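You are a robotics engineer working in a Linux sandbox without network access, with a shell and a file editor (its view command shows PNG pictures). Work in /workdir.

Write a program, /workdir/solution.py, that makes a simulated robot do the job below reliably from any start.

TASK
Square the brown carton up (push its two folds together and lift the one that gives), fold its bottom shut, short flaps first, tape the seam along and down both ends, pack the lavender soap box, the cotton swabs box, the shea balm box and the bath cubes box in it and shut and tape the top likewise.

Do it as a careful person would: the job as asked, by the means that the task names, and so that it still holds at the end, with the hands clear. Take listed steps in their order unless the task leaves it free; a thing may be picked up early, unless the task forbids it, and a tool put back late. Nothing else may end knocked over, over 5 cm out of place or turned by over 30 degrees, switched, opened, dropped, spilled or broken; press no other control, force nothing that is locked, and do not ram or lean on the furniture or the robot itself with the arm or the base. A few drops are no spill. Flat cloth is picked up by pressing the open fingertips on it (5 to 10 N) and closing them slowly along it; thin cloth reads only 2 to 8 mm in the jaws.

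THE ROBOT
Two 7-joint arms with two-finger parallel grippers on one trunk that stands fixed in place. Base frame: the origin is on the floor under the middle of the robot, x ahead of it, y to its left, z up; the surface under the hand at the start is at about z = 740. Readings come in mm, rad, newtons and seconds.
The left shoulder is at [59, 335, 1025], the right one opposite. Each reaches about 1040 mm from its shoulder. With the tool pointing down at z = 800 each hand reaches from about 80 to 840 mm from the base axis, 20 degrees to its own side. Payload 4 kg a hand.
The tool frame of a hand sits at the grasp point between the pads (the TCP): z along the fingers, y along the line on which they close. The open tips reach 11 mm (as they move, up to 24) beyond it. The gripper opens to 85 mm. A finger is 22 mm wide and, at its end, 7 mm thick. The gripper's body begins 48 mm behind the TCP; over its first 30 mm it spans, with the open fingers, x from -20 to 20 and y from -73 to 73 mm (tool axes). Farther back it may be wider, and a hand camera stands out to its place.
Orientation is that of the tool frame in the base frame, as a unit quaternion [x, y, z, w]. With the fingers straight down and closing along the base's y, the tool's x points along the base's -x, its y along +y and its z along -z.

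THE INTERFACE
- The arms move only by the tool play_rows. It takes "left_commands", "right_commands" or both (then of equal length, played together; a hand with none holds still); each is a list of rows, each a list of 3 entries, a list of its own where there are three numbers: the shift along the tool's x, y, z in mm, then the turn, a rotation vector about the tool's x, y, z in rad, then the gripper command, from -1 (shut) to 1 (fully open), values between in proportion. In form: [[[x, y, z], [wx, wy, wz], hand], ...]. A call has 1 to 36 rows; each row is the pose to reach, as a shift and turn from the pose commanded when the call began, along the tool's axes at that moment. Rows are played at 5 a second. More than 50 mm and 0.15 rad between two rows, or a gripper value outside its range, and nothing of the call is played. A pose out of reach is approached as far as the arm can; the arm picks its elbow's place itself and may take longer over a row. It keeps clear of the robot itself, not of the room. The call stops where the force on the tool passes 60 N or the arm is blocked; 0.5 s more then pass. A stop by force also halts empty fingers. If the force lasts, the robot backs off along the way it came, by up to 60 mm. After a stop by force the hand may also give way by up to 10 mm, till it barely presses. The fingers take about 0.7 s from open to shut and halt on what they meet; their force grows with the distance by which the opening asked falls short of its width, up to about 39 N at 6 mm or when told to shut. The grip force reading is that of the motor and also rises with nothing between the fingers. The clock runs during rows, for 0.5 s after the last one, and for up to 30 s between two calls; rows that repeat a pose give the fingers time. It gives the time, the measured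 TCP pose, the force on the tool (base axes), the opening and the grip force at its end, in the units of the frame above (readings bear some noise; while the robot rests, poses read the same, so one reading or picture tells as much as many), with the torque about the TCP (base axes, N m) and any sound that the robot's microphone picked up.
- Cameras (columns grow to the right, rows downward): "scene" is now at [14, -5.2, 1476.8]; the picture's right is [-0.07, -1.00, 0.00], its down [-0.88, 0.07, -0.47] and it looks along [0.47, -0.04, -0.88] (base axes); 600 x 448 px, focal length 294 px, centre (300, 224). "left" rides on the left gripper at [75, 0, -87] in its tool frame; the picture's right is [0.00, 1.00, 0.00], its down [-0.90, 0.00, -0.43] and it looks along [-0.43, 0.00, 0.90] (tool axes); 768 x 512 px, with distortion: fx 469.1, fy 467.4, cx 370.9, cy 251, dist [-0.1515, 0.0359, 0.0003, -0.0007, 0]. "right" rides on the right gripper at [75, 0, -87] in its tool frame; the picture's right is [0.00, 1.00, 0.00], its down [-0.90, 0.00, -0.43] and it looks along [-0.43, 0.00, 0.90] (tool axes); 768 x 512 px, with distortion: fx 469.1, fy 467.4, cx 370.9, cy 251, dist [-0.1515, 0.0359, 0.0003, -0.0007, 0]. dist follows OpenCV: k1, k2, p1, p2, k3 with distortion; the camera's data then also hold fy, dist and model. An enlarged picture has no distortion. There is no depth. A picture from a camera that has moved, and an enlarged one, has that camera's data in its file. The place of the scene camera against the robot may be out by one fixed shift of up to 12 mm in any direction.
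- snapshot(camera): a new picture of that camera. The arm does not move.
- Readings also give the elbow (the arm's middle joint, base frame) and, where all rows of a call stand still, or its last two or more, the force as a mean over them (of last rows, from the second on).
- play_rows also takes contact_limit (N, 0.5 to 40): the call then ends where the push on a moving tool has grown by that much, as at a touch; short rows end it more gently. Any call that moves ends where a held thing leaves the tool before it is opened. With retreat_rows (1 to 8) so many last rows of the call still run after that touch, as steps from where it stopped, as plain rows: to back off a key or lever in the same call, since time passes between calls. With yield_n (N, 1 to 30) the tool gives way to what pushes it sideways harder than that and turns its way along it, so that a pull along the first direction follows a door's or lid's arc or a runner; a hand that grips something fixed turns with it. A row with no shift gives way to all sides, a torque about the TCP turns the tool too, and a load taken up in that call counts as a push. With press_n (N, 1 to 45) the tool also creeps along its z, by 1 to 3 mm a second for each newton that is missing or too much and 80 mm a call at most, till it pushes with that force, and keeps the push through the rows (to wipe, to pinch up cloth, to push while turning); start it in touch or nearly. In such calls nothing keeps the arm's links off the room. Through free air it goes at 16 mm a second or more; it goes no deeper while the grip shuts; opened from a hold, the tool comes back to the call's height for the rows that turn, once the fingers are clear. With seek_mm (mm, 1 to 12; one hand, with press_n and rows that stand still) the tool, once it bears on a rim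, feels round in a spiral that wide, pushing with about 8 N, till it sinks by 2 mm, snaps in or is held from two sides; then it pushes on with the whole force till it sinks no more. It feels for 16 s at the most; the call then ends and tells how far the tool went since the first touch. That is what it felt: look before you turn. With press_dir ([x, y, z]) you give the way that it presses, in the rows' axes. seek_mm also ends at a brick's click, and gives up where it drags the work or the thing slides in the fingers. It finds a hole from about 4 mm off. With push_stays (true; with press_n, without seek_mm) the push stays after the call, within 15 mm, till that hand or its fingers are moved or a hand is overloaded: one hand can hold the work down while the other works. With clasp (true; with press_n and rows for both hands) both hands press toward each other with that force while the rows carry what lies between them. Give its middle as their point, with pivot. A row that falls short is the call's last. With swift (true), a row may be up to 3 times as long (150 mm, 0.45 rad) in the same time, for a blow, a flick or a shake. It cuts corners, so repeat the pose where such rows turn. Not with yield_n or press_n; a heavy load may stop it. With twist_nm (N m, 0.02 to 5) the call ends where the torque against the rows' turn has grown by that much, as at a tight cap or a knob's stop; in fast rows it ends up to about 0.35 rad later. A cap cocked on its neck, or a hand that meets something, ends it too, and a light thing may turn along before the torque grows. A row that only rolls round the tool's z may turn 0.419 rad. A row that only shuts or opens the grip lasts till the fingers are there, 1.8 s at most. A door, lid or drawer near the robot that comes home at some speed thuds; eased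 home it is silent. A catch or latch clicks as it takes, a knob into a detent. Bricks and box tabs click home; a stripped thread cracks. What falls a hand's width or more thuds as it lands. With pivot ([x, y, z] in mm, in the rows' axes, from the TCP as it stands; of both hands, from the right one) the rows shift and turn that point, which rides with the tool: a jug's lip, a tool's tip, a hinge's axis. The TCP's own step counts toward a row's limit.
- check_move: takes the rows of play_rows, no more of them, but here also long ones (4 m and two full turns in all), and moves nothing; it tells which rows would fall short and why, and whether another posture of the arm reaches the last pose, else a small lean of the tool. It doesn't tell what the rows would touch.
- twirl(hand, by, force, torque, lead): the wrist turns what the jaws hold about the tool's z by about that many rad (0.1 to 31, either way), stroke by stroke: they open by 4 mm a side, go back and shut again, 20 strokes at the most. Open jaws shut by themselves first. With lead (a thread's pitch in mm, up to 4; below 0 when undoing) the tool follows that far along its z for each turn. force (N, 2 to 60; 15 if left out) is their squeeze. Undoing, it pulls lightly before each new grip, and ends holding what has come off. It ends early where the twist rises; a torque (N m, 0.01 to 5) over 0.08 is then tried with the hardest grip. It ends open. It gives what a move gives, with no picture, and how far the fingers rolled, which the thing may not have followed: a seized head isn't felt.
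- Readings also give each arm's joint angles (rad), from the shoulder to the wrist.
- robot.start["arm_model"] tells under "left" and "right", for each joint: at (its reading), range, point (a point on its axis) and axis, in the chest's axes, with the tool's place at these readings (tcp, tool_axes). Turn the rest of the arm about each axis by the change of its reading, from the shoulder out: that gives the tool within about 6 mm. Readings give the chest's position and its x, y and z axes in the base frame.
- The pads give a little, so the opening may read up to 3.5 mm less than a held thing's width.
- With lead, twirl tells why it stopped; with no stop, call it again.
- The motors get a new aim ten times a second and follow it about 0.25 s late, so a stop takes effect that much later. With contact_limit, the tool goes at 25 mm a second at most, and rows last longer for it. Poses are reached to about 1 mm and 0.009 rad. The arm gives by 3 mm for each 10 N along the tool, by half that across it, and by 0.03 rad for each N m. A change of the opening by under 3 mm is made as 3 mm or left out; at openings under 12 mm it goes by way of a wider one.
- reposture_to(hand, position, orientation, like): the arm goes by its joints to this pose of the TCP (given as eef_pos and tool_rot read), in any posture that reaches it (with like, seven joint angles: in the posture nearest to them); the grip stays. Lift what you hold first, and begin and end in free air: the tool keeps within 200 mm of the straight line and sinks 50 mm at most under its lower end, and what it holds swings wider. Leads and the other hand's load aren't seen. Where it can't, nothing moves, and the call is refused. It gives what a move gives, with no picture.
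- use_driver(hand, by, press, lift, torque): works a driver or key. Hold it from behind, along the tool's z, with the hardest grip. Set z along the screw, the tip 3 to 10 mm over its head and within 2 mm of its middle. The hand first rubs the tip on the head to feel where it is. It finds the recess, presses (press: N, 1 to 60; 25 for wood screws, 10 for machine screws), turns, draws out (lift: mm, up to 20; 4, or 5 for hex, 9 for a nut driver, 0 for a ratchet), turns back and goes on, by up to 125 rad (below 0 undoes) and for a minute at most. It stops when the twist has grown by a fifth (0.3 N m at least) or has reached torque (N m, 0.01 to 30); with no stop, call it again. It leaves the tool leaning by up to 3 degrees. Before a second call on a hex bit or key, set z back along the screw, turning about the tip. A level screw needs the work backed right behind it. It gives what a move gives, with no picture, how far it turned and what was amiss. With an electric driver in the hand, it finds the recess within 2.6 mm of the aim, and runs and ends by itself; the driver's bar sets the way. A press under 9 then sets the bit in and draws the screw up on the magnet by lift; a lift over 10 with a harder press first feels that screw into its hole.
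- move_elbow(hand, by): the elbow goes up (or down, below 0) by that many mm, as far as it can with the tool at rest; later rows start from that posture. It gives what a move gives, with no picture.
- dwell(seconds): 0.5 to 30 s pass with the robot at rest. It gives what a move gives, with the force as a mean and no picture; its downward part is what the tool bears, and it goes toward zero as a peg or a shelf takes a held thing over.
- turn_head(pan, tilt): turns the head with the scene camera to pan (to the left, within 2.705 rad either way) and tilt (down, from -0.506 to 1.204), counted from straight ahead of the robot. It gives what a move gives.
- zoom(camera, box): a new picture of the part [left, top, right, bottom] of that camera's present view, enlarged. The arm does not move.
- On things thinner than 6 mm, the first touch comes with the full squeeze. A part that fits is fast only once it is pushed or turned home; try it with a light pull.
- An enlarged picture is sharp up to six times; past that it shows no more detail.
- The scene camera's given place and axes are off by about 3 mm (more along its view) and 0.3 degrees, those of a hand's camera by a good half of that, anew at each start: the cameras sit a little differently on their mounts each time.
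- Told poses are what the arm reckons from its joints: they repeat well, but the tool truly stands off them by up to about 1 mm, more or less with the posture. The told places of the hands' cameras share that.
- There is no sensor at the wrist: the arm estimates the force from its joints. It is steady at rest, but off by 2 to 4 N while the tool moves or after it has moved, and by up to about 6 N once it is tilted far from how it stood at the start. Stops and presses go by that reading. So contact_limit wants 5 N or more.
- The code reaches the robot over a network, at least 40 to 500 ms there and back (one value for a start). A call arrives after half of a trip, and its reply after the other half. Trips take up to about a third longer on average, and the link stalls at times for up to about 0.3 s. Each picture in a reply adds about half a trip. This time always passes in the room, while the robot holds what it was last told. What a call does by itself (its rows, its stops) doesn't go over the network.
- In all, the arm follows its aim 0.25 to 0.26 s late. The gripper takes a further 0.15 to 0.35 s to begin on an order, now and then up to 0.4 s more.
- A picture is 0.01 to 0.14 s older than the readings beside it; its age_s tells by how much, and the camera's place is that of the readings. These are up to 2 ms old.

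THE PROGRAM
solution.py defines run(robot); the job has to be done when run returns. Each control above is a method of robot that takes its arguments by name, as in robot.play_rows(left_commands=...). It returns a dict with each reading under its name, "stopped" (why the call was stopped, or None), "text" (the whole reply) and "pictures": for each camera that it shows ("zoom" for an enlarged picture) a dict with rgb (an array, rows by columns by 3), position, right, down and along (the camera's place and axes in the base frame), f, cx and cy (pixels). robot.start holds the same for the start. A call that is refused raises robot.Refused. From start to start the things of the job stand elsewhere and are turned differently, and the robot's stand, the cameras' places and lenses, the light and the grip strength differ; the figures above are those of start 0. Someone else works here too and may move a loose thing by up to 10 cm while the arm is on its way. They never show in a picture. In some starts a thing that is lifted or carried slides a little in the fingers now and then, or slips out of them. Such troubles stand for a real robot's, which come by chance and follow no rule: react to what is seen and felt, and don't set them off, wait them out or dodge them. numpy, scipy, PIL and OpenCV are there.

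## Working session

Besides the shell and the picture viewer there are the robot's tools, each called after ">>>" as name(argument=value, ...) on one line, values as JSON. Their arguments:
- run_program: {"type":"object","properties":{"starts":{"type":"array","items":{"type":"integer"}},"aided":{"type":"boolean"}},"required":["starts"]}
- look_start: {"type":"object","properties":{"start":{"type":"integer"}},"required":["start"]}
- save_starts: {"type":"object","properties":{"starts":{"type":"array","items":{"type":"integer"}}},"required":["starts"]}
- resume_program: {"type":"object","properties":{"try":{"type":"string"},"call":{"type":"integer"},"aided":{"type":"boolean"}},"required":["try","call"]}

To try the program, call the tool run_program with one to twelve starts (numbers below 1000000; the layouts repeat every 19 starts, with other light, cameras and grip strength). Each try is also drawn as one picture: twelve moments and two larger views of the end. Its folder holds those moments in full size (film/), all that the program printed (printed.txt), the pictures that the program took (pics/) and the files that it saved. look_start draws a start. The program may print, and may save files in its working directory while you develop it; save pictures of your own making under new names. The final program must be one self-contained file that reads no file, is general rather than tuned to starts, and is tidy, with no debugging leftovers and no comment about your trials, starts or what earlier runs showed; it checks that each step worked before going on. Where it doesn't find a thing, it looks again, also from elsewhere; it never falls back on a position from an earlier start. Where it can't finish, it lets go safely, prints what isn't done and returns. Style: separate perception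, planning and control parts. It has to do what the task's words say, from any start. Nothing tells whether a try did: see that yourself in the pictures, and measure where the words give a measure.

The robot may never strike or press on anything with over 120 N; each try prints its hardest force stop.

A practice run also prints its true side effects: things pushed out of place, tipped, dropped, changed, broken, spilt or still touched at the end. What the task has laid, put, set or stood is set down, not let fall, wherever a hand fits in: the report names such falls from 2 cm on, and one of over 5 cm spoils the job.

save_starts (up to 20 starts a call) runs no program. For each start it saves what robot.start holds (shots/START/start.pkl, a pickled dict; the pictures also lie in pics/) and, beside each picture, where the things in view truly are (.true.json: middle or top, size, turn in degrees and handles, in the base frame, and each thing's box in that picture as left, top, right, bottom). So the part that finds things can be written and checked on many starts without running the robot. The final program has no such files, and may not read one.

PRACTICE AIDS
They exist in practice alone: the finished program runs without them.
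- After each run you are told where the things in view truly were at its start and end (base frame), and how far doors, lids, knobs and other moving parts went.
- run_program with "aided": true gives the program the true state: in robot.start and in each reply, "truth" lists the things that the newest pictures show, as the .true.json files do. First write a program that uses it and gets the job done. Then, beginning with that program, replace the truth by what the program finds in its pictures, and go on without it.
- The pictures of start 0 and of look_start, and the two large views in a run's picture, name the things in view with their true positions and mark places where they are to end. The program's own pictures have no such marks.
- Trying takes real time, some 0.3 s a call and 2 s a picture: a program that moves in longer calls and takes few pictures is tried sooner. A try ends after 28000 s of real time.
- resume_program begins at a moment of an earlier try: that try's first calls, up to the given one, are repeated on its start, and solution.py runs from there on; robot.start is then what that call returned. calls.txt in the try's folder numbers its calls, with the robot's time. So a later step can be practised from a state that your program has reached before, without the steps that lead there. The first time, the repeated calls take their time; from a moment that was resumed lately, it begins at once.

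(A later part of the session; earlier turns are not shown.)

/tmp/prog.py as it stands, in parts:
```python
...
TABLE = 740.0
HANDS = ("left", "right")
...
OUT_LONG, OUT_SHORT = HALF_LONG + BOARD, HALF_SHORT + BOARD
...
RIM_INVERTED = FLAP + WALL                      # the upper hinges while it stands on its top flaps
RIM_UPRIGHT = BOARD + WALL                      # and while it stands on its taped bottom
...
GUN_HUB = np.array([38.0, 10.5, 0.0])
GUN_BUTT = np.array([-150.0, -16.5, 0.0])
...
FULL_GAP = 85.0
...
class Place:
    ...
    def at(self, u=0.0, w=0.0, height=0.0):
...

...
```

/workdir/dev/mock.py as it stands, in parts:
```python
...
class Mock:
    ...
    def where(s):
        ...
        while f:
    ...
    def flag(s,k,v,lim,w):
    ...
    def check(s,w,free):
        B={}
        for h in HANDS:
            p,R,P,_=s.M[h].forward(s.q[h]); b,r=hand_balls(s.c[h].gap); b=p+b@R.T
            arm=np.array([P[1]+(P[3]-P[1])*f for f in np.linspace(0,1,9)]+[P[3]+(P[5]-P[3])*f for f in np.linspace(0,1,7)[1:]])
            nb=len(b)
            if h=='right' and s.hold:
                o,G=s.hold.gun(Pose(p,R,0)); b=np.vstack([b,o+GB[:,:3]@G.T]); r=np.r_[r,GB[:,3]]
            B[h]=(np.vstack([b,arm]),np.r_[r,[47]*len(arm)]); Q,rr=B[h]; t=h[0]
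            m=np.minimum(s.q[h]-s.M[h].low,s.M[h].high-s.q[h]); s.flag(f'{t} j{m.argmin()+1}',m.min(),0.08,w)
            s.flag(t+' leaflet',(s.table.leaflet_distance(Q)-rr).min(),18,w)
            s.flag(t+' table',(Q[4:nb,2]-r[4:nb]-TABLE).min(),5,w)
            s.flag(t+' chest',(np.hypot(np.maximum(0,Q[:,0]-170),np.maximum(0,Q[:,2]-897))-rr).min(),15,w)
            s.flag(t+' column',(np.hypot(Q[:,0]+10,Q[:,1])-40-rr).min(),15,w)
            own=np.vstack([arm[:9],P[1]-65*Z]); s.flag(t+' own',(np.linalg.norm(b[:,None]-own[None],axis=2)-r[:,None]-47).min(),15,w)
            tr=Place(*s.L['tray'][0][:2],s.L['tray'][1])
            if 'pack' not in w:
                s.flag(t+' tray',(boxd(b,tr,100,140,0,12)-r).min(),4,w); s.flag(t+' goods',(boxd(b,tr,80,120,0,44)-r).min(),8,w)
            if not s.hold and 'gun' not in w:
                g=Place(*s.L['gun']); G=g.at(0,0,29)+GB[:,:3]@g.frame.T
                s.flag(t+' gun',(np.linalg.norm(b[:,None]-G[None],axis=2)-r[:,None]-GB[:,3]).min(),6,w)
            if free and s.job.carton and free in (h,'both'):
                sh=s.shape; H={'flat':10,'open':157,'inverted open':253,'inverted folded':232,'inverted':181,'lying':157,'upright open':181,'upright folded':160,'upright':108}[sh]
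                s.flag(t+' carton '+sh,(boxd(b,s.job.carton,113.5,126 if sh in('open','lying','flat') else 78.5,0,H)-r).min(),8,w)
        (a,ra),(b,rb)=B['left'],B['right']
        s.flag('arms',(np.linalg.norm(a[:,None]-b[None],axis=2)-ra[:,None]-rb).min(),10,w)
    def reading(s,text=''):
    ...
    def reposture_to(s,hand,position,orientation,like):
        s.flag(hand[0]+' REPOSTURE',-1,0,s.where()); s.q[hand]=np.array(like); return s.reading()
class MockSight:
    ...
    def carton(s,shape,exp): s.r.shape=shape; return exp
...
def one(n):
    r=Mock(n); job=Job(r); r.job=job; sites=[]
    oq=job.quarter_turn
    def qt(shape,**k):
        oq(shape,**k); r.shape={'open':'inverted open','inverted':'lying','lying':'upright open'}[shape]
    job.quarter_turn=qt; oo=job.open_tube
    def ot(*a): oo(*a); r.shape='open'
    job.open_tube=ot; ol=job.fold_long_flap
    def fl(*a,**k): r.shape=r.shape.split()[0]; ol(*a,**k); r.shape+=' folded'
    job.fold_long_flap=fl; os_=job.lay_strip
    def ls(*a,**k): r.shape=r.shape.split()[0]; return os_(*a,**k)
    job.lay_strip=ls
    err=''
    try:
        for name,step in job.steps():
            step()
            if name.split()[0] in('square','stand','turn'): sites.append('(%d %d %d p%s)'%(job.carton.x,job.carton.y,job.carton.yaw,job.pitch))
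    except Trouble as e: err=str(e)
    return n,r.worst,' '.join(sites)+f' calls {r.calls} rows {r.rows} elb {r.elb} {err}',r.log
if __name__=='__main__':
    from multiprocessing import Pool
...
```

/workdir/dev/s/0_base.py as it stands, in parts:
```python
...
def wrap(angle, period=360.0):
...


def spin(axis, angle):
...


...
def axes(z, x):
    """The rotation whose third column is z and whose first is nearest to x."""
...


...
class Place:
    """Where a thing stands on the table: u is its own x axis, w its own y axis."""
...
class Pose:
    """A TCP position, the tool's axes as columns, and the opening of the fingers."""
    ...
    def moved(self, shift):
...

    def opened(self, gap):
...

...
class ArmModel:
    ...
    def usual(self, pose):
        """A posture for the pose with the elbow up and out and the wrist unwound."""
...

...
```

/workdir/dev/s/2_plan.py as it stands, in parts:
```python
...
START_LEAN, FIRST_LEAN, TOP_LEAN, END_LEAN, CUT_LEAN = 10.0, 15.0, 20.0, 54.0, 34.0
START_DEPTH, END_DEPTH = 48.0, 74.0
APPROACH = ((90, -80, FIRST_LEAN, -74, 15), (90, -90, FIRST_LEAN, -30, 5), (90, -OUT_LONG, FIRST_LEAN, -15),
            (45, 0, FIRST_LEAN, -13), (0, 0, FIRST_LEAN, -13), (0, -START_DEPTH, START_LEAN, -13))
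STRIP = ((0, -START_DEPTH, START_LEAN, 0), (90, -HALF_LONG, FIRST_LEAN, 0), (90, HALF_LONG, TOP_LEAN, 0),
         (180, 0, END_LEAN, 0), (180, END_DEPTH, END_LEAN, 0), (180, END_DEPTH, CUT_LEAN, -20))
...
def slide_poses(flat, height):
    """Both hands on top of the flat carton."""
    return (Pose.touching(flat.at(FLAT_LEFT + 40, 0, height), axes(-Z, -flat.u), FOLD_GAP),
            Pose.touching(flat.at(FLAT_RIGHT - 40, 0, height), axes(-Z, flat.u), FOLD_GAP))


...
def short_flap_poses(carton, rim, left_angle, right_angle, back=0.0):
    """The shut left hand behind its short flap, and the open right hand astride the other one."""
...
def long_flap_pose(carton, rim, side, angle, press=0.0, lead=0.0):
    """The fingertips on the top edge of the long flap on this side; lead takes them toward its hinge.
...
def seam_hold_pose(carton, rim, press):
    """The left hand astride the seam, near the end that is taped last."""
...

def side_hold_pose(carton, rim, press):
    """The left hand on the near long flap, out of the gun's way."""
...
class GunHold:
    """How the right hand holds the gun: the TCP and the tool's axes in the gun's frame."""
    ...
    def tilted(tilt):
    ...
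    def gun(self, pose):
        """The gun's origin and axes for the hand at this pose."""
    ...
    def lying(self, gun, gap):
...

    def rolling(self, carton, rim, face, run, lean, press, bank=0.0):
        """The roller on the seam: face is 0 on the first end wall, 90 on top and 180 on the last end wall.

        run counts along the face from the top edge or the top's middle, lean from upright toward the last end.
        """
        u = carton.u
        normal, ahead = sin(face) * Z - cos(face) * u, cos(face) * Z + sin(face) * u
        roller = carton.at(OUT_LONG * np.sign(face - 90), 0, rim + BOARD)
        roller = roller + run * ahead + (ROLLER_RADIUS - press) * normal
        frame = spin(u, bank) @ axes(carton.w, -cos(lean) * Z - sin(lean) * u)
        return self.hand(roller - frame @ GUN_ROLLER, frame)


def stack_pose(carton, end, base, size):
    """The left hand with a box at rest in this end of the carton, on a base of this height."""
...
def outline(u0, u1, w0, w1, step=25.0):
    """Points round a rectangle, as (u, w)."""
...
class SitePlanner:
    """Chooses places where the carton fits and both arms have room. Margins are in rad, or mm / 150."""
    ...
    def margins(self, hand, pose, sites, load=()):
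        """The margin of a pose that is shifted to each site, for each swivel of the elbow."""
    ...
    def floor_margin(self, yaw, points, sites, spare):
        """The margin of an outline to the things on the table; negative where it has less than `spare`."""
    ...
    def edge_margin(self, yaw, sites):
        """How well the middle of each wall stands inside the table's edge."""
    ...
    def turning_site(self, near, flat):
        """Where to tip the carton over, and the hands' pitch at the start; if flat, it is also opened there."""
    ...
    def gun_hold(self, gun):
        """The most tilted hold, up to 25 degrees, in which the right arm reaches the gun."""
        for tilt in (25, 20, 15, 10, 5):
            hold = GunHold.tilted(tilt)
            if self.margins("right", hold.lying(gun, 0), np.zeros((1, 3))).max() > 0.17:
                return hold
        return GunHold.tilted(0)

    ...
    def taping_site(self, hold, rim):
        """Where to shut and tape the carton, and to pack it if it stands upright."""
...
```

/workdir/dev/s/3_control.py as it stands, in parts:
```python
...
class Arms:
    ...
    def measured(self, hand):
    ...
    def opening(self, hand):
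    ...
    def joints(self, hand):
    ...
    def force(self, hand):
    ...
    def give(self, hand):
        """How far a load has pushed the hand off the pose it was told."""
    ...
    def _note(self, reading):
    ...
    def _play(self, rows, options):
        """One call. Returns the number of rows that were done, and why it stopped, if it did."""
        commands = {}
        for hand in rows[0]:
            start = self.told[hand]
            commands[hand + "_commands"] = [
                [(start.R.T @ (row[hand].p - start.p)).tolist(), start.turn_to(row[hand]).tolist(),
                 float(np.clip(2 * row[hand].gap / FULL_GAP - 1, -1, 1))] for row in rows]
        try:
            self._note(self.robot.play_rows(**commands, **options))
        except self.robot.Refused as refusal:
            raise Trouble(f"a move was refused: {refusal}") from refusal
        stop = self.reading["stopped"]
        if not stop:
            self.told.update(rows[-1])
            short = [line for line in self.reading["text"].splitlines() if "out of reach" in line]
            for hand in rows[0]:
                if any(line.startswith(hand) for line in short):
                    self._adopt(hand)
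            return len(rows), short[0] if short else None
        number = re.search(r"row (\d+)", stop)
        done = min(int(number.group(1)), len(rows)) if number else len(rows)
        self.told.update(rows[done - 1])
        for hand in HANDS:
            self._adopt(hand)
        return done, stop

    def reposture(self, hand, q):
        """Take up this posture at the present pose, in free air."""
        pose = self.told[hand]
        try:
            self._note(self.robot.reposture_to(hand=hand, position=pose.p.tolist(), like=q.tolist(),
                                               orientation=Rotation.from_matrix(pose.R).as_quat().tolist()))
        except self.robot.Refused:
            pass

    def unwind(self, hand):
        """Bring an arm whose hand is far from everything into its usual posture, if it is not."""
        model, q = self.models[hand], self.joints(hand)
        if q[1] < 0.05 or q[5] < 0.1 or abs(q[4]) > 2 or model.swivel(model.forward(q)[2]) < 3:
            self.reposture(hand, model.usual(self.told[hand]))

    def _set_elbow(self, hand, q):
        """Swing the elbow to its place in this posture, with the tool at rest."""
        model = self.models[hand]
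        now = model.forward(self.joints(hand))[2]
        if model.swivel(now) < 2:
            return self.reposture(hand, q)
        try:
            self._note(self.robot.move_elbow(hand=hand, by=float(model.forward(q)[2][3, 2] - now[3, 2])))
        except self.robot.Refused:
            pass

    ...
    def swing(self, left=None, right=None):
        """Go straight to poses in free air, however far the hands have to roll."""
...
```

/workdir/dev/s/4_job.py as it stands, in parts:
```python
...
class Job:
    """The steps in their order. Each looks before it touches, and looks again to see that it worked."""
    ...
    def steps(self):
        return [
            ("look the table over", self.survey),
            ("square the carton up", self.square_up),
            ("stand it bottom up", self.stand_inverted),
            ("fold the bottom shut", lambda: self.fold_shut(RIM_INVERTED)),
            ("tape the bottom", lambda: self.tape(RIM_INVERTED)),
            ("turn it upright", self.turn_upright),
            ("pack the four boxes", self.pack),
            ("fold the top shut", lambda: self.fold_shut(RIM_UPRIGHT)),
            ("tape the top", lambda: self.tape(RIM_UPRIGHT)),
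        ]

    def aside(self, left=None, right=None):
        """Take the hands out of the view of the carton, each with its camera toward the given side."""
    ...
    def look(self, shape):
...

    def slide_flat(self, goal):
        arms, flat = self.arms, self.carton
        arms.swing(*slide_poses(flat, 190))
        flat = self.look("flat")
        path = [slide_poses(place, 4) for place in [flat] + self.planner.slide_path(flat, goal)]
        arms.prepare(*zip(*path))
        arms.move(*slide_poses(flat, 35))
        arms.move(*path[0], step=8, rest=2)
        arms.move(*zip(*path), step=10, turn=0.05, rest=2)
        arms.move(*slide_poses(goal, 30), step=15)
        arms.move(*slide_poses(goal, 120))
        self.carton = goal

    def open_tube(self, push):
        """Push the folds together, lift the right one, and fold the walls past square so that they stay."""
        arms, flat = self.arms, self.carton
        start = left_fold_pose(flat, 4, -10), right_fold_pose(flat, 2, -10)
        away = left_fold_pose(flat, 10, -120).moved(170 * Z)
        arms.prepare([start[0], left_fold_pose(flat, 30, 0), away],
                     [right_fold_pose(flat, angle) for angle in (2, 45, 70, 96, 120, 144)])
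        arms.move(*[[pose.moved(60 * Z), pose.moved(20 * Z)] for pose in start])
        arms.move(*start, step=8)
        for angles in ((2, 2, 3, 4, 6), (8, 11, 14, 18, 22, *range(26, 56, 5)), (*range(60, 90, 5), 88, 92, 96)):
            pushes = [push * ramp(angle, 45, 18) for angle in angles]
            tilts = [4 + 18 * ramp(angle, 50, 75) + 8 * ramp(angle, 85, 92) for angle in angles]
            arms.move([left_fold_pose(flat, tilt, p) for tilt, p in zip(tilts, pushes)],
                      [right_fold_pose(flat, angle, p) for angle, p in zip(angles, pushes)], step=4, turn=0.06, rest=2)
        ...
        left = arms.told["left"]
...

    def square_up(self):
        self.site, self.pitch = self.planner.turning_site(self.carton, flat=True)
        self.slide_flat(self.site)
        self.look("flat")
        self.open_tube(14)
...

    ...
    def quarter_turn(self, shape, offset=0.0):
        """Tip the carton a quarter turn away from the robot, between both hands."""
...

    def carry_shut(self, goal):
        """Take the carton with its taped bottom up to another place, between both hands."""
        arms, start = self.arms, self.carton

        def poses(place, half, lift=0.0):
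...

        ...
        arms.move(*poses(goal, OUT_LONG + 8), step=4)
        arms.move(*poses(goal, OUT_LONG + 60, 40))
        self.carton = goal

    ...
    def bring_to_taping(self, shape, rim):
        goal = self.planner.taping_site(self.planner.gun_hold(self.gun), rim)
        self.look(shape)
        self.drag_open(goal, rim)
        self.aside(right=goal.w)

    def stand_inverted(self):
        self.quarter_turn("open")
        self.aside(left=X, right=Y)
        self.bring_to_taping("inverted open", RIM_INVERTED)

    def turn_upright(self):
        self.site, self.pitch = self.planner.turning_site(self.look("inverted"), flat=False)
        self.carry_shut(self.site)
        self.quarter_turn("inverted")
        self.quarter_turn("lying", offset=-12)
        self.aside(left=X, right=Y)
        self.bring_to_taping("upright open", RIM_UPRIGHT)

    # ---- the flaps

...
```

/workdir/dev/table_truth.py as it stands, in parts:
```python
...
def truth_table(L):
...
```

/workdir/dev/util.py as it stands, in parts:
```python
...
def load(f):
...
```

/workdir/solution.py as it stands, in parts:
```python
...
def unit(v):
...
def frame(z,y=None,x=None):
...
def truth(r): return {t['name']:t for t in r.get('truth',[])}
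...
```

```bash
cd /workdir; export OMP_NUM_THREADS=1 OPENBLAS_NUM_THREADS=1
cat > dev/sub.py <<'E'
def sub(p,*pairs):
    p='/workdir/dev/'+p; s=open(p).read()
    for a,b in pairs:
        assert a in s,(p,a); s=s.replace(a,b)
    open(p,'w').write(s)
E
python3 - <<'E'
exec(open('dev/sub.py').read())
sub('mock.py',("""        s.flag('arms',(np.linalg.norm(a[:,None]-b[None],axis=2)-ra[:,None]-rb).min(),10,w)""",
"""        D=np.linalg.norm(a[:,None]-b[None],axis=2)-ra[:,None]-rb; i,j=np.unravel_index(D.argmin(),D.shape)
        N=['tip']*4+['link']*6+['body','cyl','cyl2','cyl3','cam','block','bar','bar']; A=['upper']*9+['fore']*6
        s.flag('arms '+(N+A)[i]+'-'+(N+(['roll']*8+['butt']*4+['nose']*5 if s.hold else [])+A)[j],D.min(),10,w)"""),
("np.maximum(0,Q[:,2]-897))-rr).min()","np.maximum(0,Q[:,2]-897))+np.maximum(0,np.abs(Q[:,1])-420)-rr).min()"))
sub('s/2_plan.py',("FLAT_LEFT + 40, 0, height), axes(-Z, -flat.u)","FLAT_LEFT + 40, 0, height), axes(-Z, flat.u)"))
sub('s/4_job.py',('''        for hand in HANDS:
            arms.unwind(hand)
        self.aside(left=X, right=X)
''','''        for hand in HANDS:
            arms.reposture(hand, Pose(self.ASIDE[hand], axes(-Z, X), FULL_GAP))
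'''),
('''        away = left_fold_pose''','''        arms.swing(left=start[0].moved(120 * Z))
        away = left_fold_pose'''))
sub('s/3_control.py',('''    def reposture(self, hand, q):
        """Take up this posture at the present pose, in free air."""
        pose = self.told[hand]
        try:
            self._note(self.robot.reposture_to(hand=hand, position=pose.p.tolist(), like=q.tolist(),
                                               orientation=Rotation.from_matrix(pose.R).as_quat().tolist()))
        except self.robot.Refused:
            pass
''','''    def reposture(self, hand, pose, q=None):
        """Go by the joints to a nearby pose in free air, in this posture or the usual one."""
        q = self.models[hand].usual(pose) if q is None else q
        try:
            self._note(self.robot.reposture_to(hand=hand, position=pose.p.tolist(), like=q.tolist(),
                                               orientation=Rotation.from_matrix(pose.R).as_quat().tolist()))
        except self.robot.Refused:
            return
        self.told[hand] = pose.opened(self.told[hand].gap)
'''),("self.reposture(hand, model.usual(self.told[hand]))","self.reposture(hand, self.told[hand])"),
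("return self.reposture(hand, q)","return self.reposture(hand, self.told[hand], q)"))
sub('mock.py',("s.q[hand]=np.array(like); return","s.q[hand]=np.array(like); s.c[hand]=Pose(np.array(position),Rotation.from_quat(orientation).as_matrix(),s.c[hand].gap); return"),
("s.flag(hand[0]+' REPOSTURE',-1,0,s.where());","s.flag(hand[0]+' REPOSTURE',-1+2*s.where().startswith('survey'),0,s.where());"))
E
cat > dev/k.py <<'E'
import sys; sys.argv=['x']; exec(open('/workdir/dev/mock.py').read().split("if __name__")[0])
for n in (7,10):
  r=Mock(n); P=SitePlanner(r.M,r.table); h=P.gun_hold(Place(*r.L['gun'])); rim=RIM_UPRIGHT
  print('layout',n,'beta',round(np.degrees(np.arcsin(h.R[2,0]))),[round(P.margins('right',GunHold.tilted(b).lying(Place(*r.L['gun']),0),np.zeros((1,3))).max(),2) for b in (10,15,20,25)])
  for yaw in (-120,-125,-135,-145):
    o=Place(0,0,yaw); S=P.sites; C={}
    C['floor']=P.floor_margin(yaw, outline(-OUT_LONG, OUT_LONG, -OUT_SHORT, OUT_SHORT), S, 8); C['edge']=P.edge_margin(yaw,S)
    for wh in APPROACH+STRIP:
        pose=h.rolling(o,rim,*wh); m,f=h.gun(pose); C['gun%d,%d,%d'%wh[:3]]=P.margins('right',pose,S,((m+f@GUN_BUTT,20),(m+f@GUN_HUB,56)))[:,5:].max(1)
    for angle,lift in ((0,40),(45,0),(90,0)):
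        for hand,pose in zip(HANDS,short_flap_poses(o,rim,angle,angle,back=lift/2)): C[f'short{hand[0]}{angle}']=P.margins(hand,pose.moved(lift*Z),S).max(1)
    for hand,side in zip(HANDS,(-1,1)):
        for angle,lift in ((0,30),(90,0)): C[f'long{hand[0]}{angle}']=P.margins(hand,long_flap_pose(o,rim,side,angle).moved(lift*Z),S).max(1)
    for press in (0,-65): C[f'seam{press}']=P.margins('left',seam_hold_pose(o,rim,press),S).max(1)
    C['side']=P.margins('left',side_hold_pose(o,rim,0),S).max(1)
    for e in (-1,1): C[f'stack{e}']=P.margins('left',stack_pose(o,e,185,(50,80,40)),S).max(1)
    M=np.array(list(C.values())); i=M.min(0).argmax(); k=np.argsort(M[:,i])[:4]
    print('  ',yaw,S[i,:2],*[f'{list(C)[j]}={M[j,i]:.2f}' for j in k])
E
python3 dev/k.py; python3 dev/mock.py 5 10 14 4 | cut -c1-140
```

```text
layout 7 beta 10 [np.float64(0.24), np.float64(0.16), np.float64(0.09), np.float64(0.02)]
   -120 [330. -60.] side=0.08 gun180,74,54=0.08 gun0,-48,10=0.09 gun180,0,54=0.09
   -125 [ 350. -100.] gun0,-48,10=0.05 gun180,0,54=0.06 gun180,74,54=0.09 side=0.23
   -135 [ 390. -250.] gun180,0,54=0.06 seam-65=0.07 gun0,-48,10=0.09 stack1=0.12
   -145 [ 420. -240.] gun180,74,54=0.07 shortl45=0.10 shortl90=0.11 gun180,0,54=0.11
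layout 10 beta 20 [np.float64(0.32), np.float64(0.25), np.float64(0.19), np.float64(0.14)]
   -120 [380. -90.] side=0.31 gun45,0,15=0.31 gun0,-48,10=0.32 gun0,0,15=0.32
   -125 [ 400. -110.] gun45,0,15=0.32 gun0,-48,10=0.32 gun0,0,15=0.33 gun90,-113,15=0.33
   -135 [ 430. -100.] gun0,-48,10=0.29 side=0.31 gun180,74,54=0.35 longl90=0.37
   -145 [460. -40.] shortl45=0.27 shortl90=0.27 side=0.27 gun180,74,54=0.29
5 (490 -170 -90 p40) (470 -100 -140 p40) (480 -100 -140 p40) calls 219 rows 2116 elb 6 
10 (460 -110 -90 p30) (450 -70 -145 p30) (390 -110 -125 p30) calls 219 rows 2142 elb 14 
14 (500 -100 -90 p40) (450 -80 -140 p40) (460 -120 -140 p40) calls 219 rows 2090 elb 8 
4 (370 -200 -96 p20) (400 -160 -130 p20) (390 -160 -125 p30) calls 219 rows 2097 elb 17 
aside<bring_to_taping r REPOSTURE n=1 -1@4 L818 lines 818
aside<pack l REPOSTURE n=1 -1@4 L818 lines 818
aside<square_up r j6 n=1 0.0546@10 L814 lines 814
fold_short_flaps<fold_shut arms tip-link n=4 7.34@4 L967 lines 967
lay_strip<tape arms fore-butt n=4 -60.1@10 L1031 lines 1030 1031 1032 1037
open_tube<square_up l goods n=1 6.72@4 L862 lines 862 864
```

```bash
cd /workdir; export OMP_NUM_THREADS=1 OPENBLAS_NUM_THREADS=1
python3 - <<'E'
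exec(open('dev/sub.py').read())
sub('s/2_plan.py',("(90, -80, FIRST_LEAN, -74, 15), (90, -90, FIRST_LEAN, -30, 5),","(90, -72, FIRST_LEAN, -70), (90, -80, FIRST_LEAN, -30),"),
("lean, press, bank=0.0):","lean, press):"),("spin(u, bank) @ axes(carton.w","axes(carton.w"),(".max() > 0.17:",".max() > 0.13:"))
E
time python3 dev/mock.py | cut -c1-140
```

```text
0 (500 -150 -90 p40) (470 -90 -140 p40) (480 -100 -140 p40) calls 221 rows 2069 elb 8 
1 (490 -140 -90 p40) (450 -120 -140 p40) (440 -140 -135 p40) calls 219 rows 2121 elb 11 
2 (450 -200 -96 p40) (460 -90 -145 p40) (460 -120 -140 p40) calls 219 rows 2079 elb 13 
3 (490 -140 -90 p40) (460 -90 -145 p40) (460 -120 -140 p40) calls 219 rows 2086 elb 9 
4 (370 -200 -96 p20) (390 -160 -130 p20) (390 -160 -125 p30) calls 219 rows 2097 elb 15 
5 (490 -170 -90 p40) (470 -100 -140 p40) (480 -100 -140 p40) calls 222 rows 2111 elb 6 
6 (470 -180 -90 p40) (460 -80 -145 p40) (460 -120 -140 p40) calls 219 rows 2112 elb 10 
7 (420 -120 -90 p20) (400 -90 -130 p20) (340 -70 -120 p20) calls 221 rows 2082 elb 17 
8 (400 -280 -96 p40) (460 -170 -140 p40) (450 -190 -140 p40) calls 222 rows 2088 elb 8 
9 (480 -170 -90 p40) (440 -160 -140 p40) (460 -150 -140 p40) calls 219 rows 2078 elb 9 
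10 (460 -110 -90 p30) (450 -80 -140 p30) (440 -120 -135 p30) calls 219 rows 2123 elb 12 
11 (450 -200 -96 p40) (430 -180 -140 p40) (430 -190 -135 p40) calls 223 rows 2093 elb 9 
12 (340 -200 -96 p20) (410 -180 -135 p20) (410 -190 -130 p40) calls 222 rows 2076 elb 13 
13 (480 -170 -90 p40) (440 -140 -140 p40) (460 -150 -140 p40) calls 219 rows 2056 elb 6 
14 (500 -100 -90 p40) (450 -80 -140 p40) (460 -120 -140 p40) calls 219 rows 2089 elb 8 
15 (480 -180 -90 p40) (450 -90 -140 p40) (460 -120 -140 p40) calls 219 rows 2101 elb 7 
16 (520 -70 -96 p40) (450 -80 -140 p40) (460 -120 -140 p40) calls 219 rows 2106 elb 8 
17 (480 -240 -96 p40) (420 -180 -125 p40) (430 -200 -125 p40) calls 222 rows 2131 elb 8 
18 (500 -70 -90 p40) (460 -60 -145 p40) (460 -110 -140 p40) calls 219 rows 2098 elb 9 
aside<bring_to_taping r REPOSTURE n=1 -1@4 L818 lines 818
aside<pack l REPOSTURE n=1 -1@4 L818 lines 818
aside<square_up l j6 n=1 0.051@12 L814 lines 814
aside<square_up r j6 n=4 0.0546@10 L814 lines 814
clasp<quarter_turn l elbow in contact n=1 -1@7 L889 lines 889
fold_short_flaps<fold_shut arms tip-link n=19 7.33@17 L967 lines 967
lay_strip<tape arms fore-butt n=2 -19.6@7 L1031 lines 1030 1031 1032
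lay_strip<tape l chest n=1 14.9@7 L1041 lines 1041 1042 1043 1045 1048 1051
lay_strip<tape l elbow in contact n=1 -1@7 L1054 lines 1054
lay_strip<tape r REACH n=3 -35.7@17 L1029 lines 1029
lay_strip<tape r elbow in contact n=3 -1@0 L1029 lines 1029
lay_strip<tape r j6 n=7 0@5 L1029 lines 1029 1030 1031 1032 1034 1035
open_tube<square_up l elbow in contact n=1 -1@12 L862 lines 862 866
open_tube<square_up l goods n=9 6.55@16 L862 lines 862 864
open_tube<square_up l j7 n=1 0.031@12 L862 lines 862
return_gun<tape r REACH n=1 -10.5@17 L1015 lines 1015
return_gun<tape r j4 n=1 0.0769@10 L1016 lines 1016 1017 1018
return_gun<tape r j6 n=1 0@17 L1015 lines 1015
slide_flat<square_up r j4 n=1 0.0491@2 L843 lines 842 843 844
survey<survey l j1 n=1 0.0728@7 L828 lines 828
survey<survey l j7 n=1 0@3 L828 lines 828
take_gun<tape r j4 n=1 0.0779@10 L1005 lines 1005 1006
real	1m47.009s
user	3m22.447s
sys	0m0.243s
```

```bash
cd /workdir; ls runs | tail -3; R=runs/040*; ls $R $R/pics | head -40; head -5 $R/calls.txt | cut -c1-200; tail -2 $R/calls.txt | cut -c1-200; cat shots/0/pics/000_scene.true.json | head -c 2500; echo; grep -l -i "gun\|dispenser" shots/*/pics/*.true.json | head -5; cat dev/e19.py | head -40
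```

```text
038_start0
039_start0
040_start0
runs/040_start0:
calls.txt
film
film.png
pics
printed.txt
solution.py

runs/040_start0/pics:
116_zoom.json
116_zoom.png
130_zoom.json
130_zoom.png
134_scene.json
134_scene.png
135_zoom.json
135_zoom.png
1 3.2 s play_rows
2 4.7 s play_rows
3 7.1 s play_rows
4 9.7 s play_rows
5 10.6 s play_rows
101 242.7 s snapshot
102 242.9 s zoom
{"time_s": 0.0, "things": [{"name": "brown carton", "centre": [529.0, -145.0, 742.0], "size": [220.0, 101.0, 4.0], "yaw": -95.0, "tilt": 0, "foot_top_z": [740.0, 743.0]}, {"name": "lavender soap box", "centre": [592.0, 80.0, 761.0], "size": [56.0, 85.0, 34.0], "yaw": 34.0, "tilt": 0, "foot_top_z": [744.0, 778.0], "box": [240, 158, 274, 189]}, {"name": "brown carton inside", "top": [484.0, -141.0, 818.0], "size": [208.0, 138.0], "yaw": -95.0}, {"name": "cotton swabs box", "centre": [592.0, 238.0, 764.0], "size": [50.0, 80.0, 40.0], "yaw": 34.0, "tilt": 0, "foot_top_z": [744.0, 784.0], "box": [188, 160, 222, 190]}, {"name": "shea balm box", "centre": [666.0, 131.0, 764.0], "size": [48.0, 48.0, 40.0], "yaw": 34.0, "tilt": 0, "foot_top_z": [744.0, 784.0], "box": [230, 143, 252, 167]}, {"name": "bath cubes box", "centre": [518.0, 187.0, 762.0], "size": [42.0, 90.0, 36.0], "yaw": 34.0, "tilt": 0, "foot_top_z": [744.0, 780.0], "box": [202, 179, 238, 210]}, {"name": "grey goods tray", "centre": [592.0, 159.0, 746.0], "size": [200.0, 280.0, 12.0], "yaw": 34.0, "tilt": 0, "foot_top_z": [740.0, 752.0], "box": [178, 138, 286, 223]}, {"name": "brown carton left wall", "centre": [532.0, -110.0, 748.0], "moves": "turns", "axis": [-1.0, 0.1, 0.0], "pivot": [525.0, -185.0, 749.0], "now": 2.0, "shut_open": [90.0, 0.0], "box": [294, 175, 345, 201]}, {"name": "brown carton back wall", "centre": [515.0, -294.0, 751.0], "moves":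 "turns", "axis": [-1.0, 0.1, 0.0], "pivot": [504.0, -404.0, 749.0], "now": 178.0, "shut_open": [90.0, 0.0], "box": [343, 174, 419, 204]}, {"name": "brown carton front bottom flap", "centre": [440.0, -136.0, 742.0], "handles": [[414.0, -98.0, 742.0]], "moves": "turns", "axis": [0.1, 1.0, 0.0], "pivot": [478.0, -140.0, 742.0], "now": 0.0, "shut_open": [90.0, 0.0], "box": [295, 203, 369, 226]}, {"name": "brown carton left bottom flap", "centre": [448.0, -102.0, 748.0], "handles": [[416.0, -123.0, 749.0]], "moves": "turns", "axis": [-0.1, -0.99, 0.03], "pivot": [486.0, -105.0, 748.0], "now": 0.0, "shut_open": [90.0, 0.0], "box": [295, 200, 345, 223]}, {"name": "brown carton back bottom flap", "centre": [426.0, -286.0, 751.0], "handles": [[393.0, -318.0, 751.0]], "moves": "turns", "axis": [-0.1, -1.0, 0.0], "pivot": [464.0, -289.0, 751.0], "now": 0.0, "shut_open": [90.0, 0.0], "box": [346, 201, 422, 226]}, {"name": "brown carton front top flap", "centre": [617.0, -153.0, 742.0], "handles": [[647.0, -156.0, 742.0]], "moves": "turns", "axis": [-0.1, -1.0, 0.0]
shots/12/pics/000_left.true.json
shots/12/pics/000_right.true.json
shots/12/pics/000_scene.true.json
shots/13/pics/000_left.true.json
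shots/13/pics/000_right.true.json
def run(robot):
    b=Bot(robot); C=b.mem['C']; cam=b.mem['cam']; s=-X
    rp=lambda *a: roller_pose(C,s,*a)
    P0,P1=-30,20
    a=rp(0,-55,P0,-15)
    b.go(left=(b.p['left']-Z*4,))
    b.go(right=[(A([560,-420,1150.]),rot(X,55)@b.R['right']),(a[0]+A([-50,-30,130]),rp(0,0,-10,0)[1]),(a[0]+Z*60,a[1])],step=30,ang=0.1)
    b.go(right=a,step=20,hold=2); b.st('near',q=True)
    b.go(right=rp(0,-55,P0,6),step=4,hold=2); b.st('touch'); angles(b)
    b.go(right=rp(0,-28,P0,6),step=5,hold=2); b.st('up1')
    b.go(right=rp(0,0,P0,6),step=5,hold=2); b.st('up2')
    b.go(right=[rp(al,0,P0+(P1-P0)*al/90,5-al/45) for al in np.linspace(0,89.9,10)],step=30,ang=0.1,hold=2); b.st('corner'); angles(b)
    b.go(right=rp(90,-80,P1,3),step=5,hold=2); b.st('top'); print([l for l in b.last['text'].split('\n') if l[:5] not in ('left_','right','chest')])
    save(zoom_at(b,C+Z*30,150,pic=cam)['rgb'],'/workdir/v/a.png'); print([k for k in b.T if 'carton' not in k])
```

```bash
cd /workdir; python3 - <<'E'
import json,glob,pickle
for f in ('shots/12/pics/000_right.true.json',):
    for t in json.load(open(f))['things']:
        if 'carton' not in t['name'] or 'inside' in t['name'] or 'wall' in t['name']: print(t)
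names=set()
for f in glob.glob('shots/*/pics/*.true.json'):
    for t in json.load(open(f))['things']: names.add(t['name'])
print(sorted(names))
s=pickle.load(open('shots/0/start.pkl','rb')); print(s.keys()); print({k:v for k,v in s['pictures']['left'].items() if k!='rgb'})
print(open('runs/040_start0/pics/130_zoom.json').read())
from PIL import Image; print(Image.open('runs/040_start0/pics/130_zoom.png').size)
E
cat runs/040_start0/printed.txt | tail -12 | cut -c1-250
```

```text
{'name': 'lavender soap box', 'centre': [497.0, 135.0, 761.0], 'size': [56.0, 85.0, 34.0], 'yaw': 134.0, 'tilt': 0, 'foot_top_z': [744.0, 778.0]}
{'name': 'brown carton inside', 'top': [391.0, -190.0, 818.0], 'size': [208.0, 138.0], 'yaw': -91.0}
{'name': 'cotton swabs box', 'centre': [341.0, 109.0, 764.0], 'size': [50.0, 80.0, 40.0], 'yaw': 134.0, 'tilt': 0, 'foot_top_z': [744.0, 784.0]}
{'name': 'shea balm box', 'centre': [435.0, 199.0, 764.0], 'size': [48.0, 48.0, 40.0], 'yaw': 134.0, 'tilt': 0, 'foot_top_z': [744.0, 784.0]}
{'name': 'bath cubes box', 'centre': [403.0, 45.0, 762.0], 'size': [42.0, 90.0, 36.0], 'yaw': 134.0, 'tilt': 0, 'foot_top_z': [744.0, 780.0]}
{'name': 'brown carton back wall', 'centre': [432.0, -341.0, 751.0], 'moves': 'turns', 'axis': [-1.0, 0.02, 0.0], 'pivot': [430.0, -451.0, 749.0], 'now': 178.0, 'shut_open': [90.0, 0.0], 'box': [225, -36, 559, 75]}
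{'name': 'grey goods tray', 'centre': [419.0, 122.0, 746.0], 'size': [200.0, 280.0, 12.0], 'yaw': 134.0, 'tilt': 0, 'foot_top_z': [740.0, 752.0]}
{'name': 'red tape gun', 'centre': [381.0, -550.0, 769.0], 'size': [307.0, 125.0, 58.0], 'yaw': -3.0, 'tilt': 0, 'foot_top_z': [740.0, 798.0], 'handles': [[286.0, -562.0, 769.0]], 'box': [-12, -33, 185, 154]}
{'name': 'brown carton left wall', 'centre': [437.0, -156.0, 748.0], 'moves': 'turns', 'axis': [-1.0, 0.02, 0.0], 'pivot': [435.0, -231.0, 749.0], 'now': 2.0, 'shut_open': [90.0, 0.0], 'box': [536, -34, 750, 86]}
['bath cubes box', 'brown carton', 'brown carton back bottom flap', 'brown carton back top flap', 'brown carton back wall', 'brown carton front bottom flap', 'brown carton front top flap', 'brown carton inside', 'brown carton left bottom flap', 'brown carton left top flap', 'brown carton left wall', 'carton leaflet', 'cotton swabs box', 'grey goods tray', 'lavender soap box', 'red tape gun', 'shea balm box']
dict_keys(['stopped', 'text', 'time_s', 'left_eef_pos', 'left_tool_rot', 'left_ft_force', 'left_torque', 'left_opening', 'left_gripper_force', 'left_joint angles', 'left_elbow', 'right_eef_pos', 'right_tool_rot', 'right_ft_force', 'right_torque', 'right_opening', 'right_gripper_force', 'right_joint angles', 'right_elbow', 'chest position', 'chest axes', 'head pan, tilt', 'pictures', 'arm_model'])
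{'position': array([ 430.5,  201.6, 1097.7]), 'right': array([-5.0e-04,  1.0e+00, -1.2e-03]), 'down': array([9.023e-01, 9.000e-04, 4.311e-01]), 'along': array([ 4.311e-01, -8.000e-04, -9.023e-01]), 'f': 469.1, 'cx': 370.9, 'cy': 251.0, 'fy': 467.4, 'dist': array([-0.1515,  0.0359,  0.0003, -0.0007,  0.    ]), 'model': 'radial', 'age_s': 0.11}
{"position": [13.6, -5.2, 1476.8], "right": [-0.0747, -0.9972, 0.0], "down": [-0.8785, 0.0658, -0.4732], "along": [0.4718, -0.0354, -0.881], "f": 1124.7, "cx": -99.4, "cy": 294.7, "age_s": 0.104}
(600, 448)
['heard: rip']
[52] 231.2 |r 192,-270,1001 e -1.1,0.1,-0.3 F -2.5,0.6,-4.7 op 22.0 38.9
[]
[46] 233.0 |r 208,-270,1014 e -0.7,-0.1,-0.2 F -1.7,-0.1,-5.1 op 22.0 38.6
[]
[42] 234.6 |r 218,-270,1021 e -1.2,-0.1,-0.2 F -3.4,-0.6,-4.9 op 22.0 38.8
['heard: snap']
[off] 237.2 |r 189,-270,1061 e -0.4,0.0,-0.3 F 1.0,-0.6,-5.0 op 22.0 38.9
[]
[off] 240.9 |r 188,-390,1141 e -0.8,0.0,-0.3 F 1.2,-0.5,-5.7 op 22.0 38.6
[]
     BBF=90 FBF=90 LBF=90 RBF=90 BTF=1 LTF=0 BW=92 LW=87 [[438.0, -353.0, 866.0], 0.0, 90]
```

View /workdir/runs/040_start0/pics/135_zoom.png

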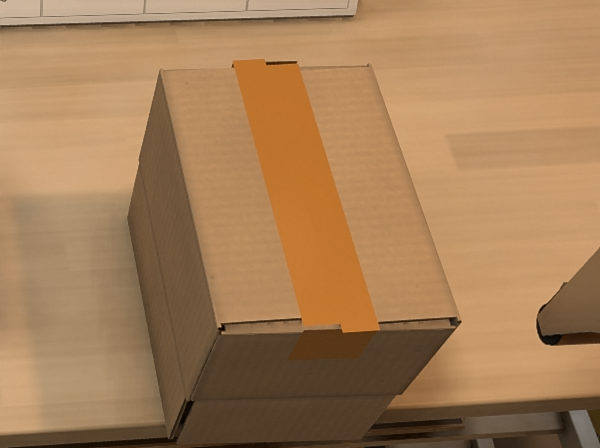

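```bash
cd /workdir; cat > dev/s/1_a_view.py <<'E'


# ======================================================================================
# Perception
# ======================================================================================

class View:
    """A picture with its camera, which may be corrected by a shift."""

    def __init__(self, picture, shift=np.zeros(3)):
        self.rgb = np.asarray(picture["rgb"])[..., :3]
        self.position = np.array(picture["position"], float) + shift
        self.axes = np.array([picture[name] for name in ("right", "down", "along")], float)
        self.focal = np.array([picture["f"], picture.get("fy", picture["f"])], float)
        self.centre = np.array([picture["cx"], picture["cy"]], float) - 0.5
        self.distortion = np.array(picture.get("dist", np.zeros(5)), float)
        self.size = np.array(self.rgb.shape[1::-1])

    def project(self, points):
        """Columns and rows of points; those behind or far beside the camera land outside the picture."""
        local = (points - self.position) @ self.axes.T
        flat = np.clip(local[..., :2] / np.maximum(local[..., 2:], 1.0), -1.5, 1.5)
        if self.distortion.any():
            k1, k2, p1, p2, k3 = self.distortion
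            x, y, r2 = flat[..., 0], flat[..., 1], np.sum(flat ** 2, -1)
            gain = 1 + r2 * (k1 + r2 * (k2 + r2 * k3))
            flat = np.stack([x * gain + 2 * p1 * x * y + p2 * (r2 + 2 * x * x),
                             y * gain + p1 * (r2 + 2 * y * y) + 2 * p2 * x * y], -1)
        return self.centre + self.focal * flat
E
cat > dev/h.py <<'E'


# ---------------- development harness ----------------
import os, pickle, sys, time, traceback
exec(open('/workdir/dev/table_truth.py').read())
np.set_printoptions(precision=1, suppress=True, linewidth=200)
CFG = dict(RESUME=None, TO=99, TRUE=True, EXTRA=None)
exec(open('/workdir/dev/cfg.py').read(), CFG)


def where():
    f, o = sys._getframe(), []
    while f:
        if type(f.f_locals.get('self')).__name__ == 'Job' and f.f_code.co_name[0] != '<':
            o.append(f'{f.f_code.co_name}:{f.f_lineno}')
        f = f.f_back
    return '<'.join(o[:2])


class Proxy:
    def __init__(s, robot, start, n):
        s.r, s.start, s.n, s.Refused, s.job, s.truth, s.k = robot, start, n, robot.Refused, None, {}, 0
        s.log = open('log.txt', 'w')
        s.pending = None

    def flush(s):
        if s.pending and s.job:
            a, t = s.job.arms, s.pending
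            for h in t[1]:
                f = lambda v, d=1: ','.join(f'{x:.{d}f}' for x in v)
                t[0] += f' |{h[0]} {f(a.measured(h).p, 0)} e {f(a.give(h))} F {f(a.force(h), 0)}'
                if a.reading[h + '_gripper_force'] > 3: t[0] += f' op {a.opening(h)}/{a.reading[h + "_gripper_force"]:.0f}'
                t[0] += f' q {f(a.joints(h))}'
            s.log.write(t[0] + t[2] + '\n'); s.log.flush()
        s.pending = None

    def __getattr__(s, name):
        def call(**k):
            s.flush()
            try:
                r = getattr(s.r, name)(**k)
            except s.Refused as e:
                s.log.write(f'REFUSED {name} {where()} {e}\n'); print('REFUSED', name, where(), str(e)[:200]); raise
            s.n += 1
            known = ('time_s', 'left_', 'right_', 'chest', 'head pan')
            extra = [l for l in r['text'].splitlines() if l and not l.startswith(known)] if name not in ('zoom', 'snapshot') else []
            extra = ' ## ' + ' / '.join(extra)[:260] if extra else ''
            hs = [h for h in HANDS if h + '_commands' in k or k.get('hand') == h]
            s.pending = [f'{s.n} {r["time_s"]:.0f}s {name[:4]} {where()}' + (f' by {k["by"]:.0f}' if 'by' in k else ''), hs, extra]
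            if name in ('zoom', 'snapshot'):
                s.truth = {t['name']: t for t in r.get('truth', [])}
                s.k += 1
                s.shot = dict(n=s.n, where=where(), picture=r['pictures']['zoom' if name == 'zoom' else k['camera']], camera=k['camera'], truth=s.truth,
                              reading={a: b for a, b in r.items() if a not in ('pictures', 'truth', 'text')}, tag=getattr(s.job.sight, 'tag', None) if s.job else None)
                pickle.dump(s.shot, open(f'shot_{s.n:03d}.pkl', 'wb'))
                s.pending[2] = ' ' + angles(s.truth)
            return r
        return call


def angles(T):
    d = {''.join(x[0] for x in n.split()[2:]).upper(): int(t['now']) for n, t in T.items() if 'now' in t}
    o = ' '.join(f'{k}={v}' for k, v in sorted(d.items(), key=lambda kv: kv[0][1:] + kv[0]))
    if 'brown carton' in T: o += ' F%s y%s t%s' % tuple(T['brown carton'][k] for k in ('centre', 'yaw', 'tilt'))
    return o


def true_place(T, shape):
    F, L, B = [np.array(T['brown carton' + k]['centre']) if 'brown carton' + k in T else None for k in ('', ' left wall', ' back wall')]
    if shape == 'flat':
        u = unit((B - L) * [1, 1, 0]); c = F if F is not None else L + 35 * u
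    else:
        c = (F + B) / 2; u = unit((c - L) * [1, 1, 0])
    return Place(float(c[0]), float(c[1]), float(np.degrees(np.arctan2(u[1], u[0]))))


class TruthSight:
    def __init__(s, robot, *a):
        s.r, s.tag = robot, None

    def zoom(s, middle, half):
        v = View(s.scene); c = v.project(middle); r = half * v.focal[0] / np.linalg.norm(middle - v.position); W, H = v.size
        c = np.clip(c, [r * W / H, r], [W - r * W / H, H - r])
        s.r.zoom(camera='scene', box=[int(c[0] - r * W / H), int(c[1] - r), int(c[0] + r * W / H), int(c[1] + r)])

    def survey(s):
        s.tag = ('survey',)
        s.r.turn_head(pan=-0.3, tilt=1.0)
        s.scene = s.r.snapshot(camera='scene')['pictures']['scene']
        flat = true_place(s.r.truth, 'flat')
        L = min(pickle.load(open('/workdir/dev/layouts.pkl', 'rb')), key=lambda L: np.hypot(*(L['carton'][0][:2] - [flat.x, flat.y])) + abs(wrap(L['carton'][1] - flat.yaw)))
        s.zoom(np.array([500, 50, TABLE]), 330); s.zoom(np.array([480, -420, TABLE]), 360)
        return truth_table(L), flat, Place(*L['gun'])

    def carton(s, shape, expected):
        s.tag = (shape, (expected.x, expected.y, expected.yaw))
        s.zoom(expected.at(75, 0, 0) if shape == 'flat' else expected.at(0, 0, 110), 240)
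        got = true_place(s.r.truth, shape)
        print(f'{shape}: off {got.frame.T[:2] @ (got.at() - expected.at())} {wrap(got.yaw - expected.yaw):.1f}', angles(s.r.truth).split(' F[')[0])
        if shape == 'flat' and 'slide' in where():
            s.r.snapshot(camera='right'); s.r.snapshot(camera='left')
        return got

    def gun(s, expected):
        s.tag = ('gun', (expected.x, expected.y, expected.yaw))
        s.r.snapshot(camera='right')
        t = s.r.truth['red tape gun']
        return Place(*t['centre'][:2], t['yaw'])

    def box(s, name):
        s.tag = ('box', name)
        s.r.snapshot(camera='left')
        if name not in s.r.truth: s.r.snapshot(camera='scene')
        t = s.r.truth[name]
        return Place(*t['centre'][:2], t['yaw']), t['foot_top_z'][0] - TABLE


def freeze(v):
    if isinstance(v, (Place, Pose, GunHold)): return ('@' + type(v).__name__, dict(v.__dict__))
    if isinstance(v, dict): return {k: freeze(x) for k, x in v.items()}
    if type(v).__name__ in ('TruthTable', 'Table'): return ('@' + type(v).__name__, freeze(v.__dict__))
    if isinstance(v, list): return [freeze(x) for x in v]
    return v


def thaw(v):
    if isinstance(v, tuple) and v and isinstance(v[0], str) and v[0][0] == '@':
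        o = object.__new__(globals()[v[0][1:]]); o.__dict__.update(thaw(v[1])); return o
    if isinstance(v, dict): return {k: thaw(x) for k, x in v.items()}
    if isinstance(v, list): return [thaw(x) for x in v]
    return v


def run(robot):
    global Sight
    if CFG['TRUE']: Sight = TruthSight
    saved = pickle.load(open('/workdir/runs/' + CFG['RESUME'], 'rb')) if robot.start['time_s'] > 0 else None
    start = saved['start'] if saved else {k: v for k, v in robot.start.items()}
    proxy = Proxy(robot, start, saved['calls'] if saved else 0)
    job = proxy.job = Job(proxy)
    first = 0
    if saved:
        job.__dict__.update(thaw(saved['job'])); job.sight.__dict__.update(thaw(saved['sight']))
        job.arms.told, job.arms.reading, job.planner.table, first = thaw(saved['told']), robot.start, thaw(saved['table']), saved['step']
    t0 = time.time()
    try:
        for k, (name, step) in list(enumerate(job.steps()))[first:CFG['TO']]:
            step()
            keep = lambda o, skip: freeze({a: b for a, b in o.__dict__.items() if a not in skip})
            pickle.dump(dict(start=start, calls=proxy.n, step=k + 1, told=freeze(job.arms.told), table=freeze(job.planner.table),
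                             job=keep(job, ('arms', 'sight', 'planner')), sight=keep(job.sight, ('r', 'robot', 'arms', 'models'))), open(f's{k + 1}.pkl', 'wb'))
            print(f'== s{k + 1} call {proxy.n} {time.time() - t0:.0f}s', name)
        if CFG['EXTRA']: exec(CFG['EXTRA'], globals(), dict(job=job, arms=job.arms, robot=proxy))
    except Exception as e:
        print('FAILED', type(e).__name__, e, [f'{f.name}:{f.lineno}' for f in traceback.extract_tb(e.__traceback__)][-6:])
        proxy.snapshot(camera='scene')
    proxy.flush()
E
cat > mk2.sh <<'E'
#!/bin/bash
# mk2.sh 'CFG lines' : development build
cd /workdir; printf '%s\n' "$@" > dev/cfg.py; cat $(ls dev/s/*.py | sort) dev/h.py > solution.py; python3 -m py_compile solution.py
E
chmod +x mk2.sh
python3 - <<'E'
exec(open('/workdir/dev/sub.py').read())
sub('s/4_job.py',('''            ("square the carton up", self.square_up),
            ("stand it bottom up", self.stand_inverted),
''','''            ("slide the flat carton clear", self.slide_flat),
            ("square the carton up", self.square_up),
            ("stand it bottom up", lambda: self.quarter_turn("open")),
            ("place it for taping", lambda: self.bring_to_taping("inverted open", RIM_INVERTED)),
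'''),
('''            ("turn it upright", self.turn_upright),
''','''            ("place it for turning", self.carry_shut),
            ("lay it on its side", lambda: self.quarter_turn("inverted")),
            ("stand it upright", lambda: self.quarter_turn("lying", offset=-12)),
            ("place it for packing", lambda: self.bring_to_taping("upright open", RIM_UPRIGHT)),
'''),
('''    def slide_flat(self, goal):
        arms, flat = self.arms, self.carton
''','''    def slide_flat(self):
        self.site, self.pitch = self.planner.turning_site(self.carton, flat=True)
        arms, flat, goal = self.arms, self.carton, self.site
'''),
('''        self.site, self.pitch = self.planner.turning_site(self.carton, flat=True)
        self.slide_flat(self.site)
''',''),
('''    def carry_shut(self, goal):
        """Take the carton with its taped bottom up to another place, between both hands."""
        arms, start = self.arms, self.carton
''','''    def carry_shut(self):
        """Take the carton with its taped bottom up to where it can be tipped over, between both hands."""
        arms, start = self.arms, self.look("inverted")
        goal, self.pitch = self.planner.turning_site(start, flat=False)
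'''),
('''OUT_LONG + 60, 40))
        self.carton = goal''','''OUT_LONG + 60, 40))
        self.carton = self.site = goal'''),
('''        goal = self.planner.taping_site(self.planner.gun_hold(self.gun), rim)
''','''        goal = self.planner.taping_site(self.planner.gun_hold(self.gun), rim)
        self.aside(left=X, right=Y)
'''),
('''    def stand_inverted(self):
        self.quarter_turn("open")
        self.aside(left=X, right=Y)
        self.bring_to_taping("inverted open", RIM_INVERTED)

    def turn_upright(self):
        self.site, self.pitch = self.planner.turning_site(self.look("inverted"), flat=False)
        self.carry_shut(self.site)
        self.quarter_turn("inverted")
        self.quarter_turn("lying", offset=-12)
        self.aside(left=X, right=Y)
        self.bring_to_taping("upright open", RIM_UPRIGHT)

''',''))
sub('mock.py',("in('square','stand','turn')","in('square','place')"))
E
./mk2.sh TO=7
```

```text
(no output)
```

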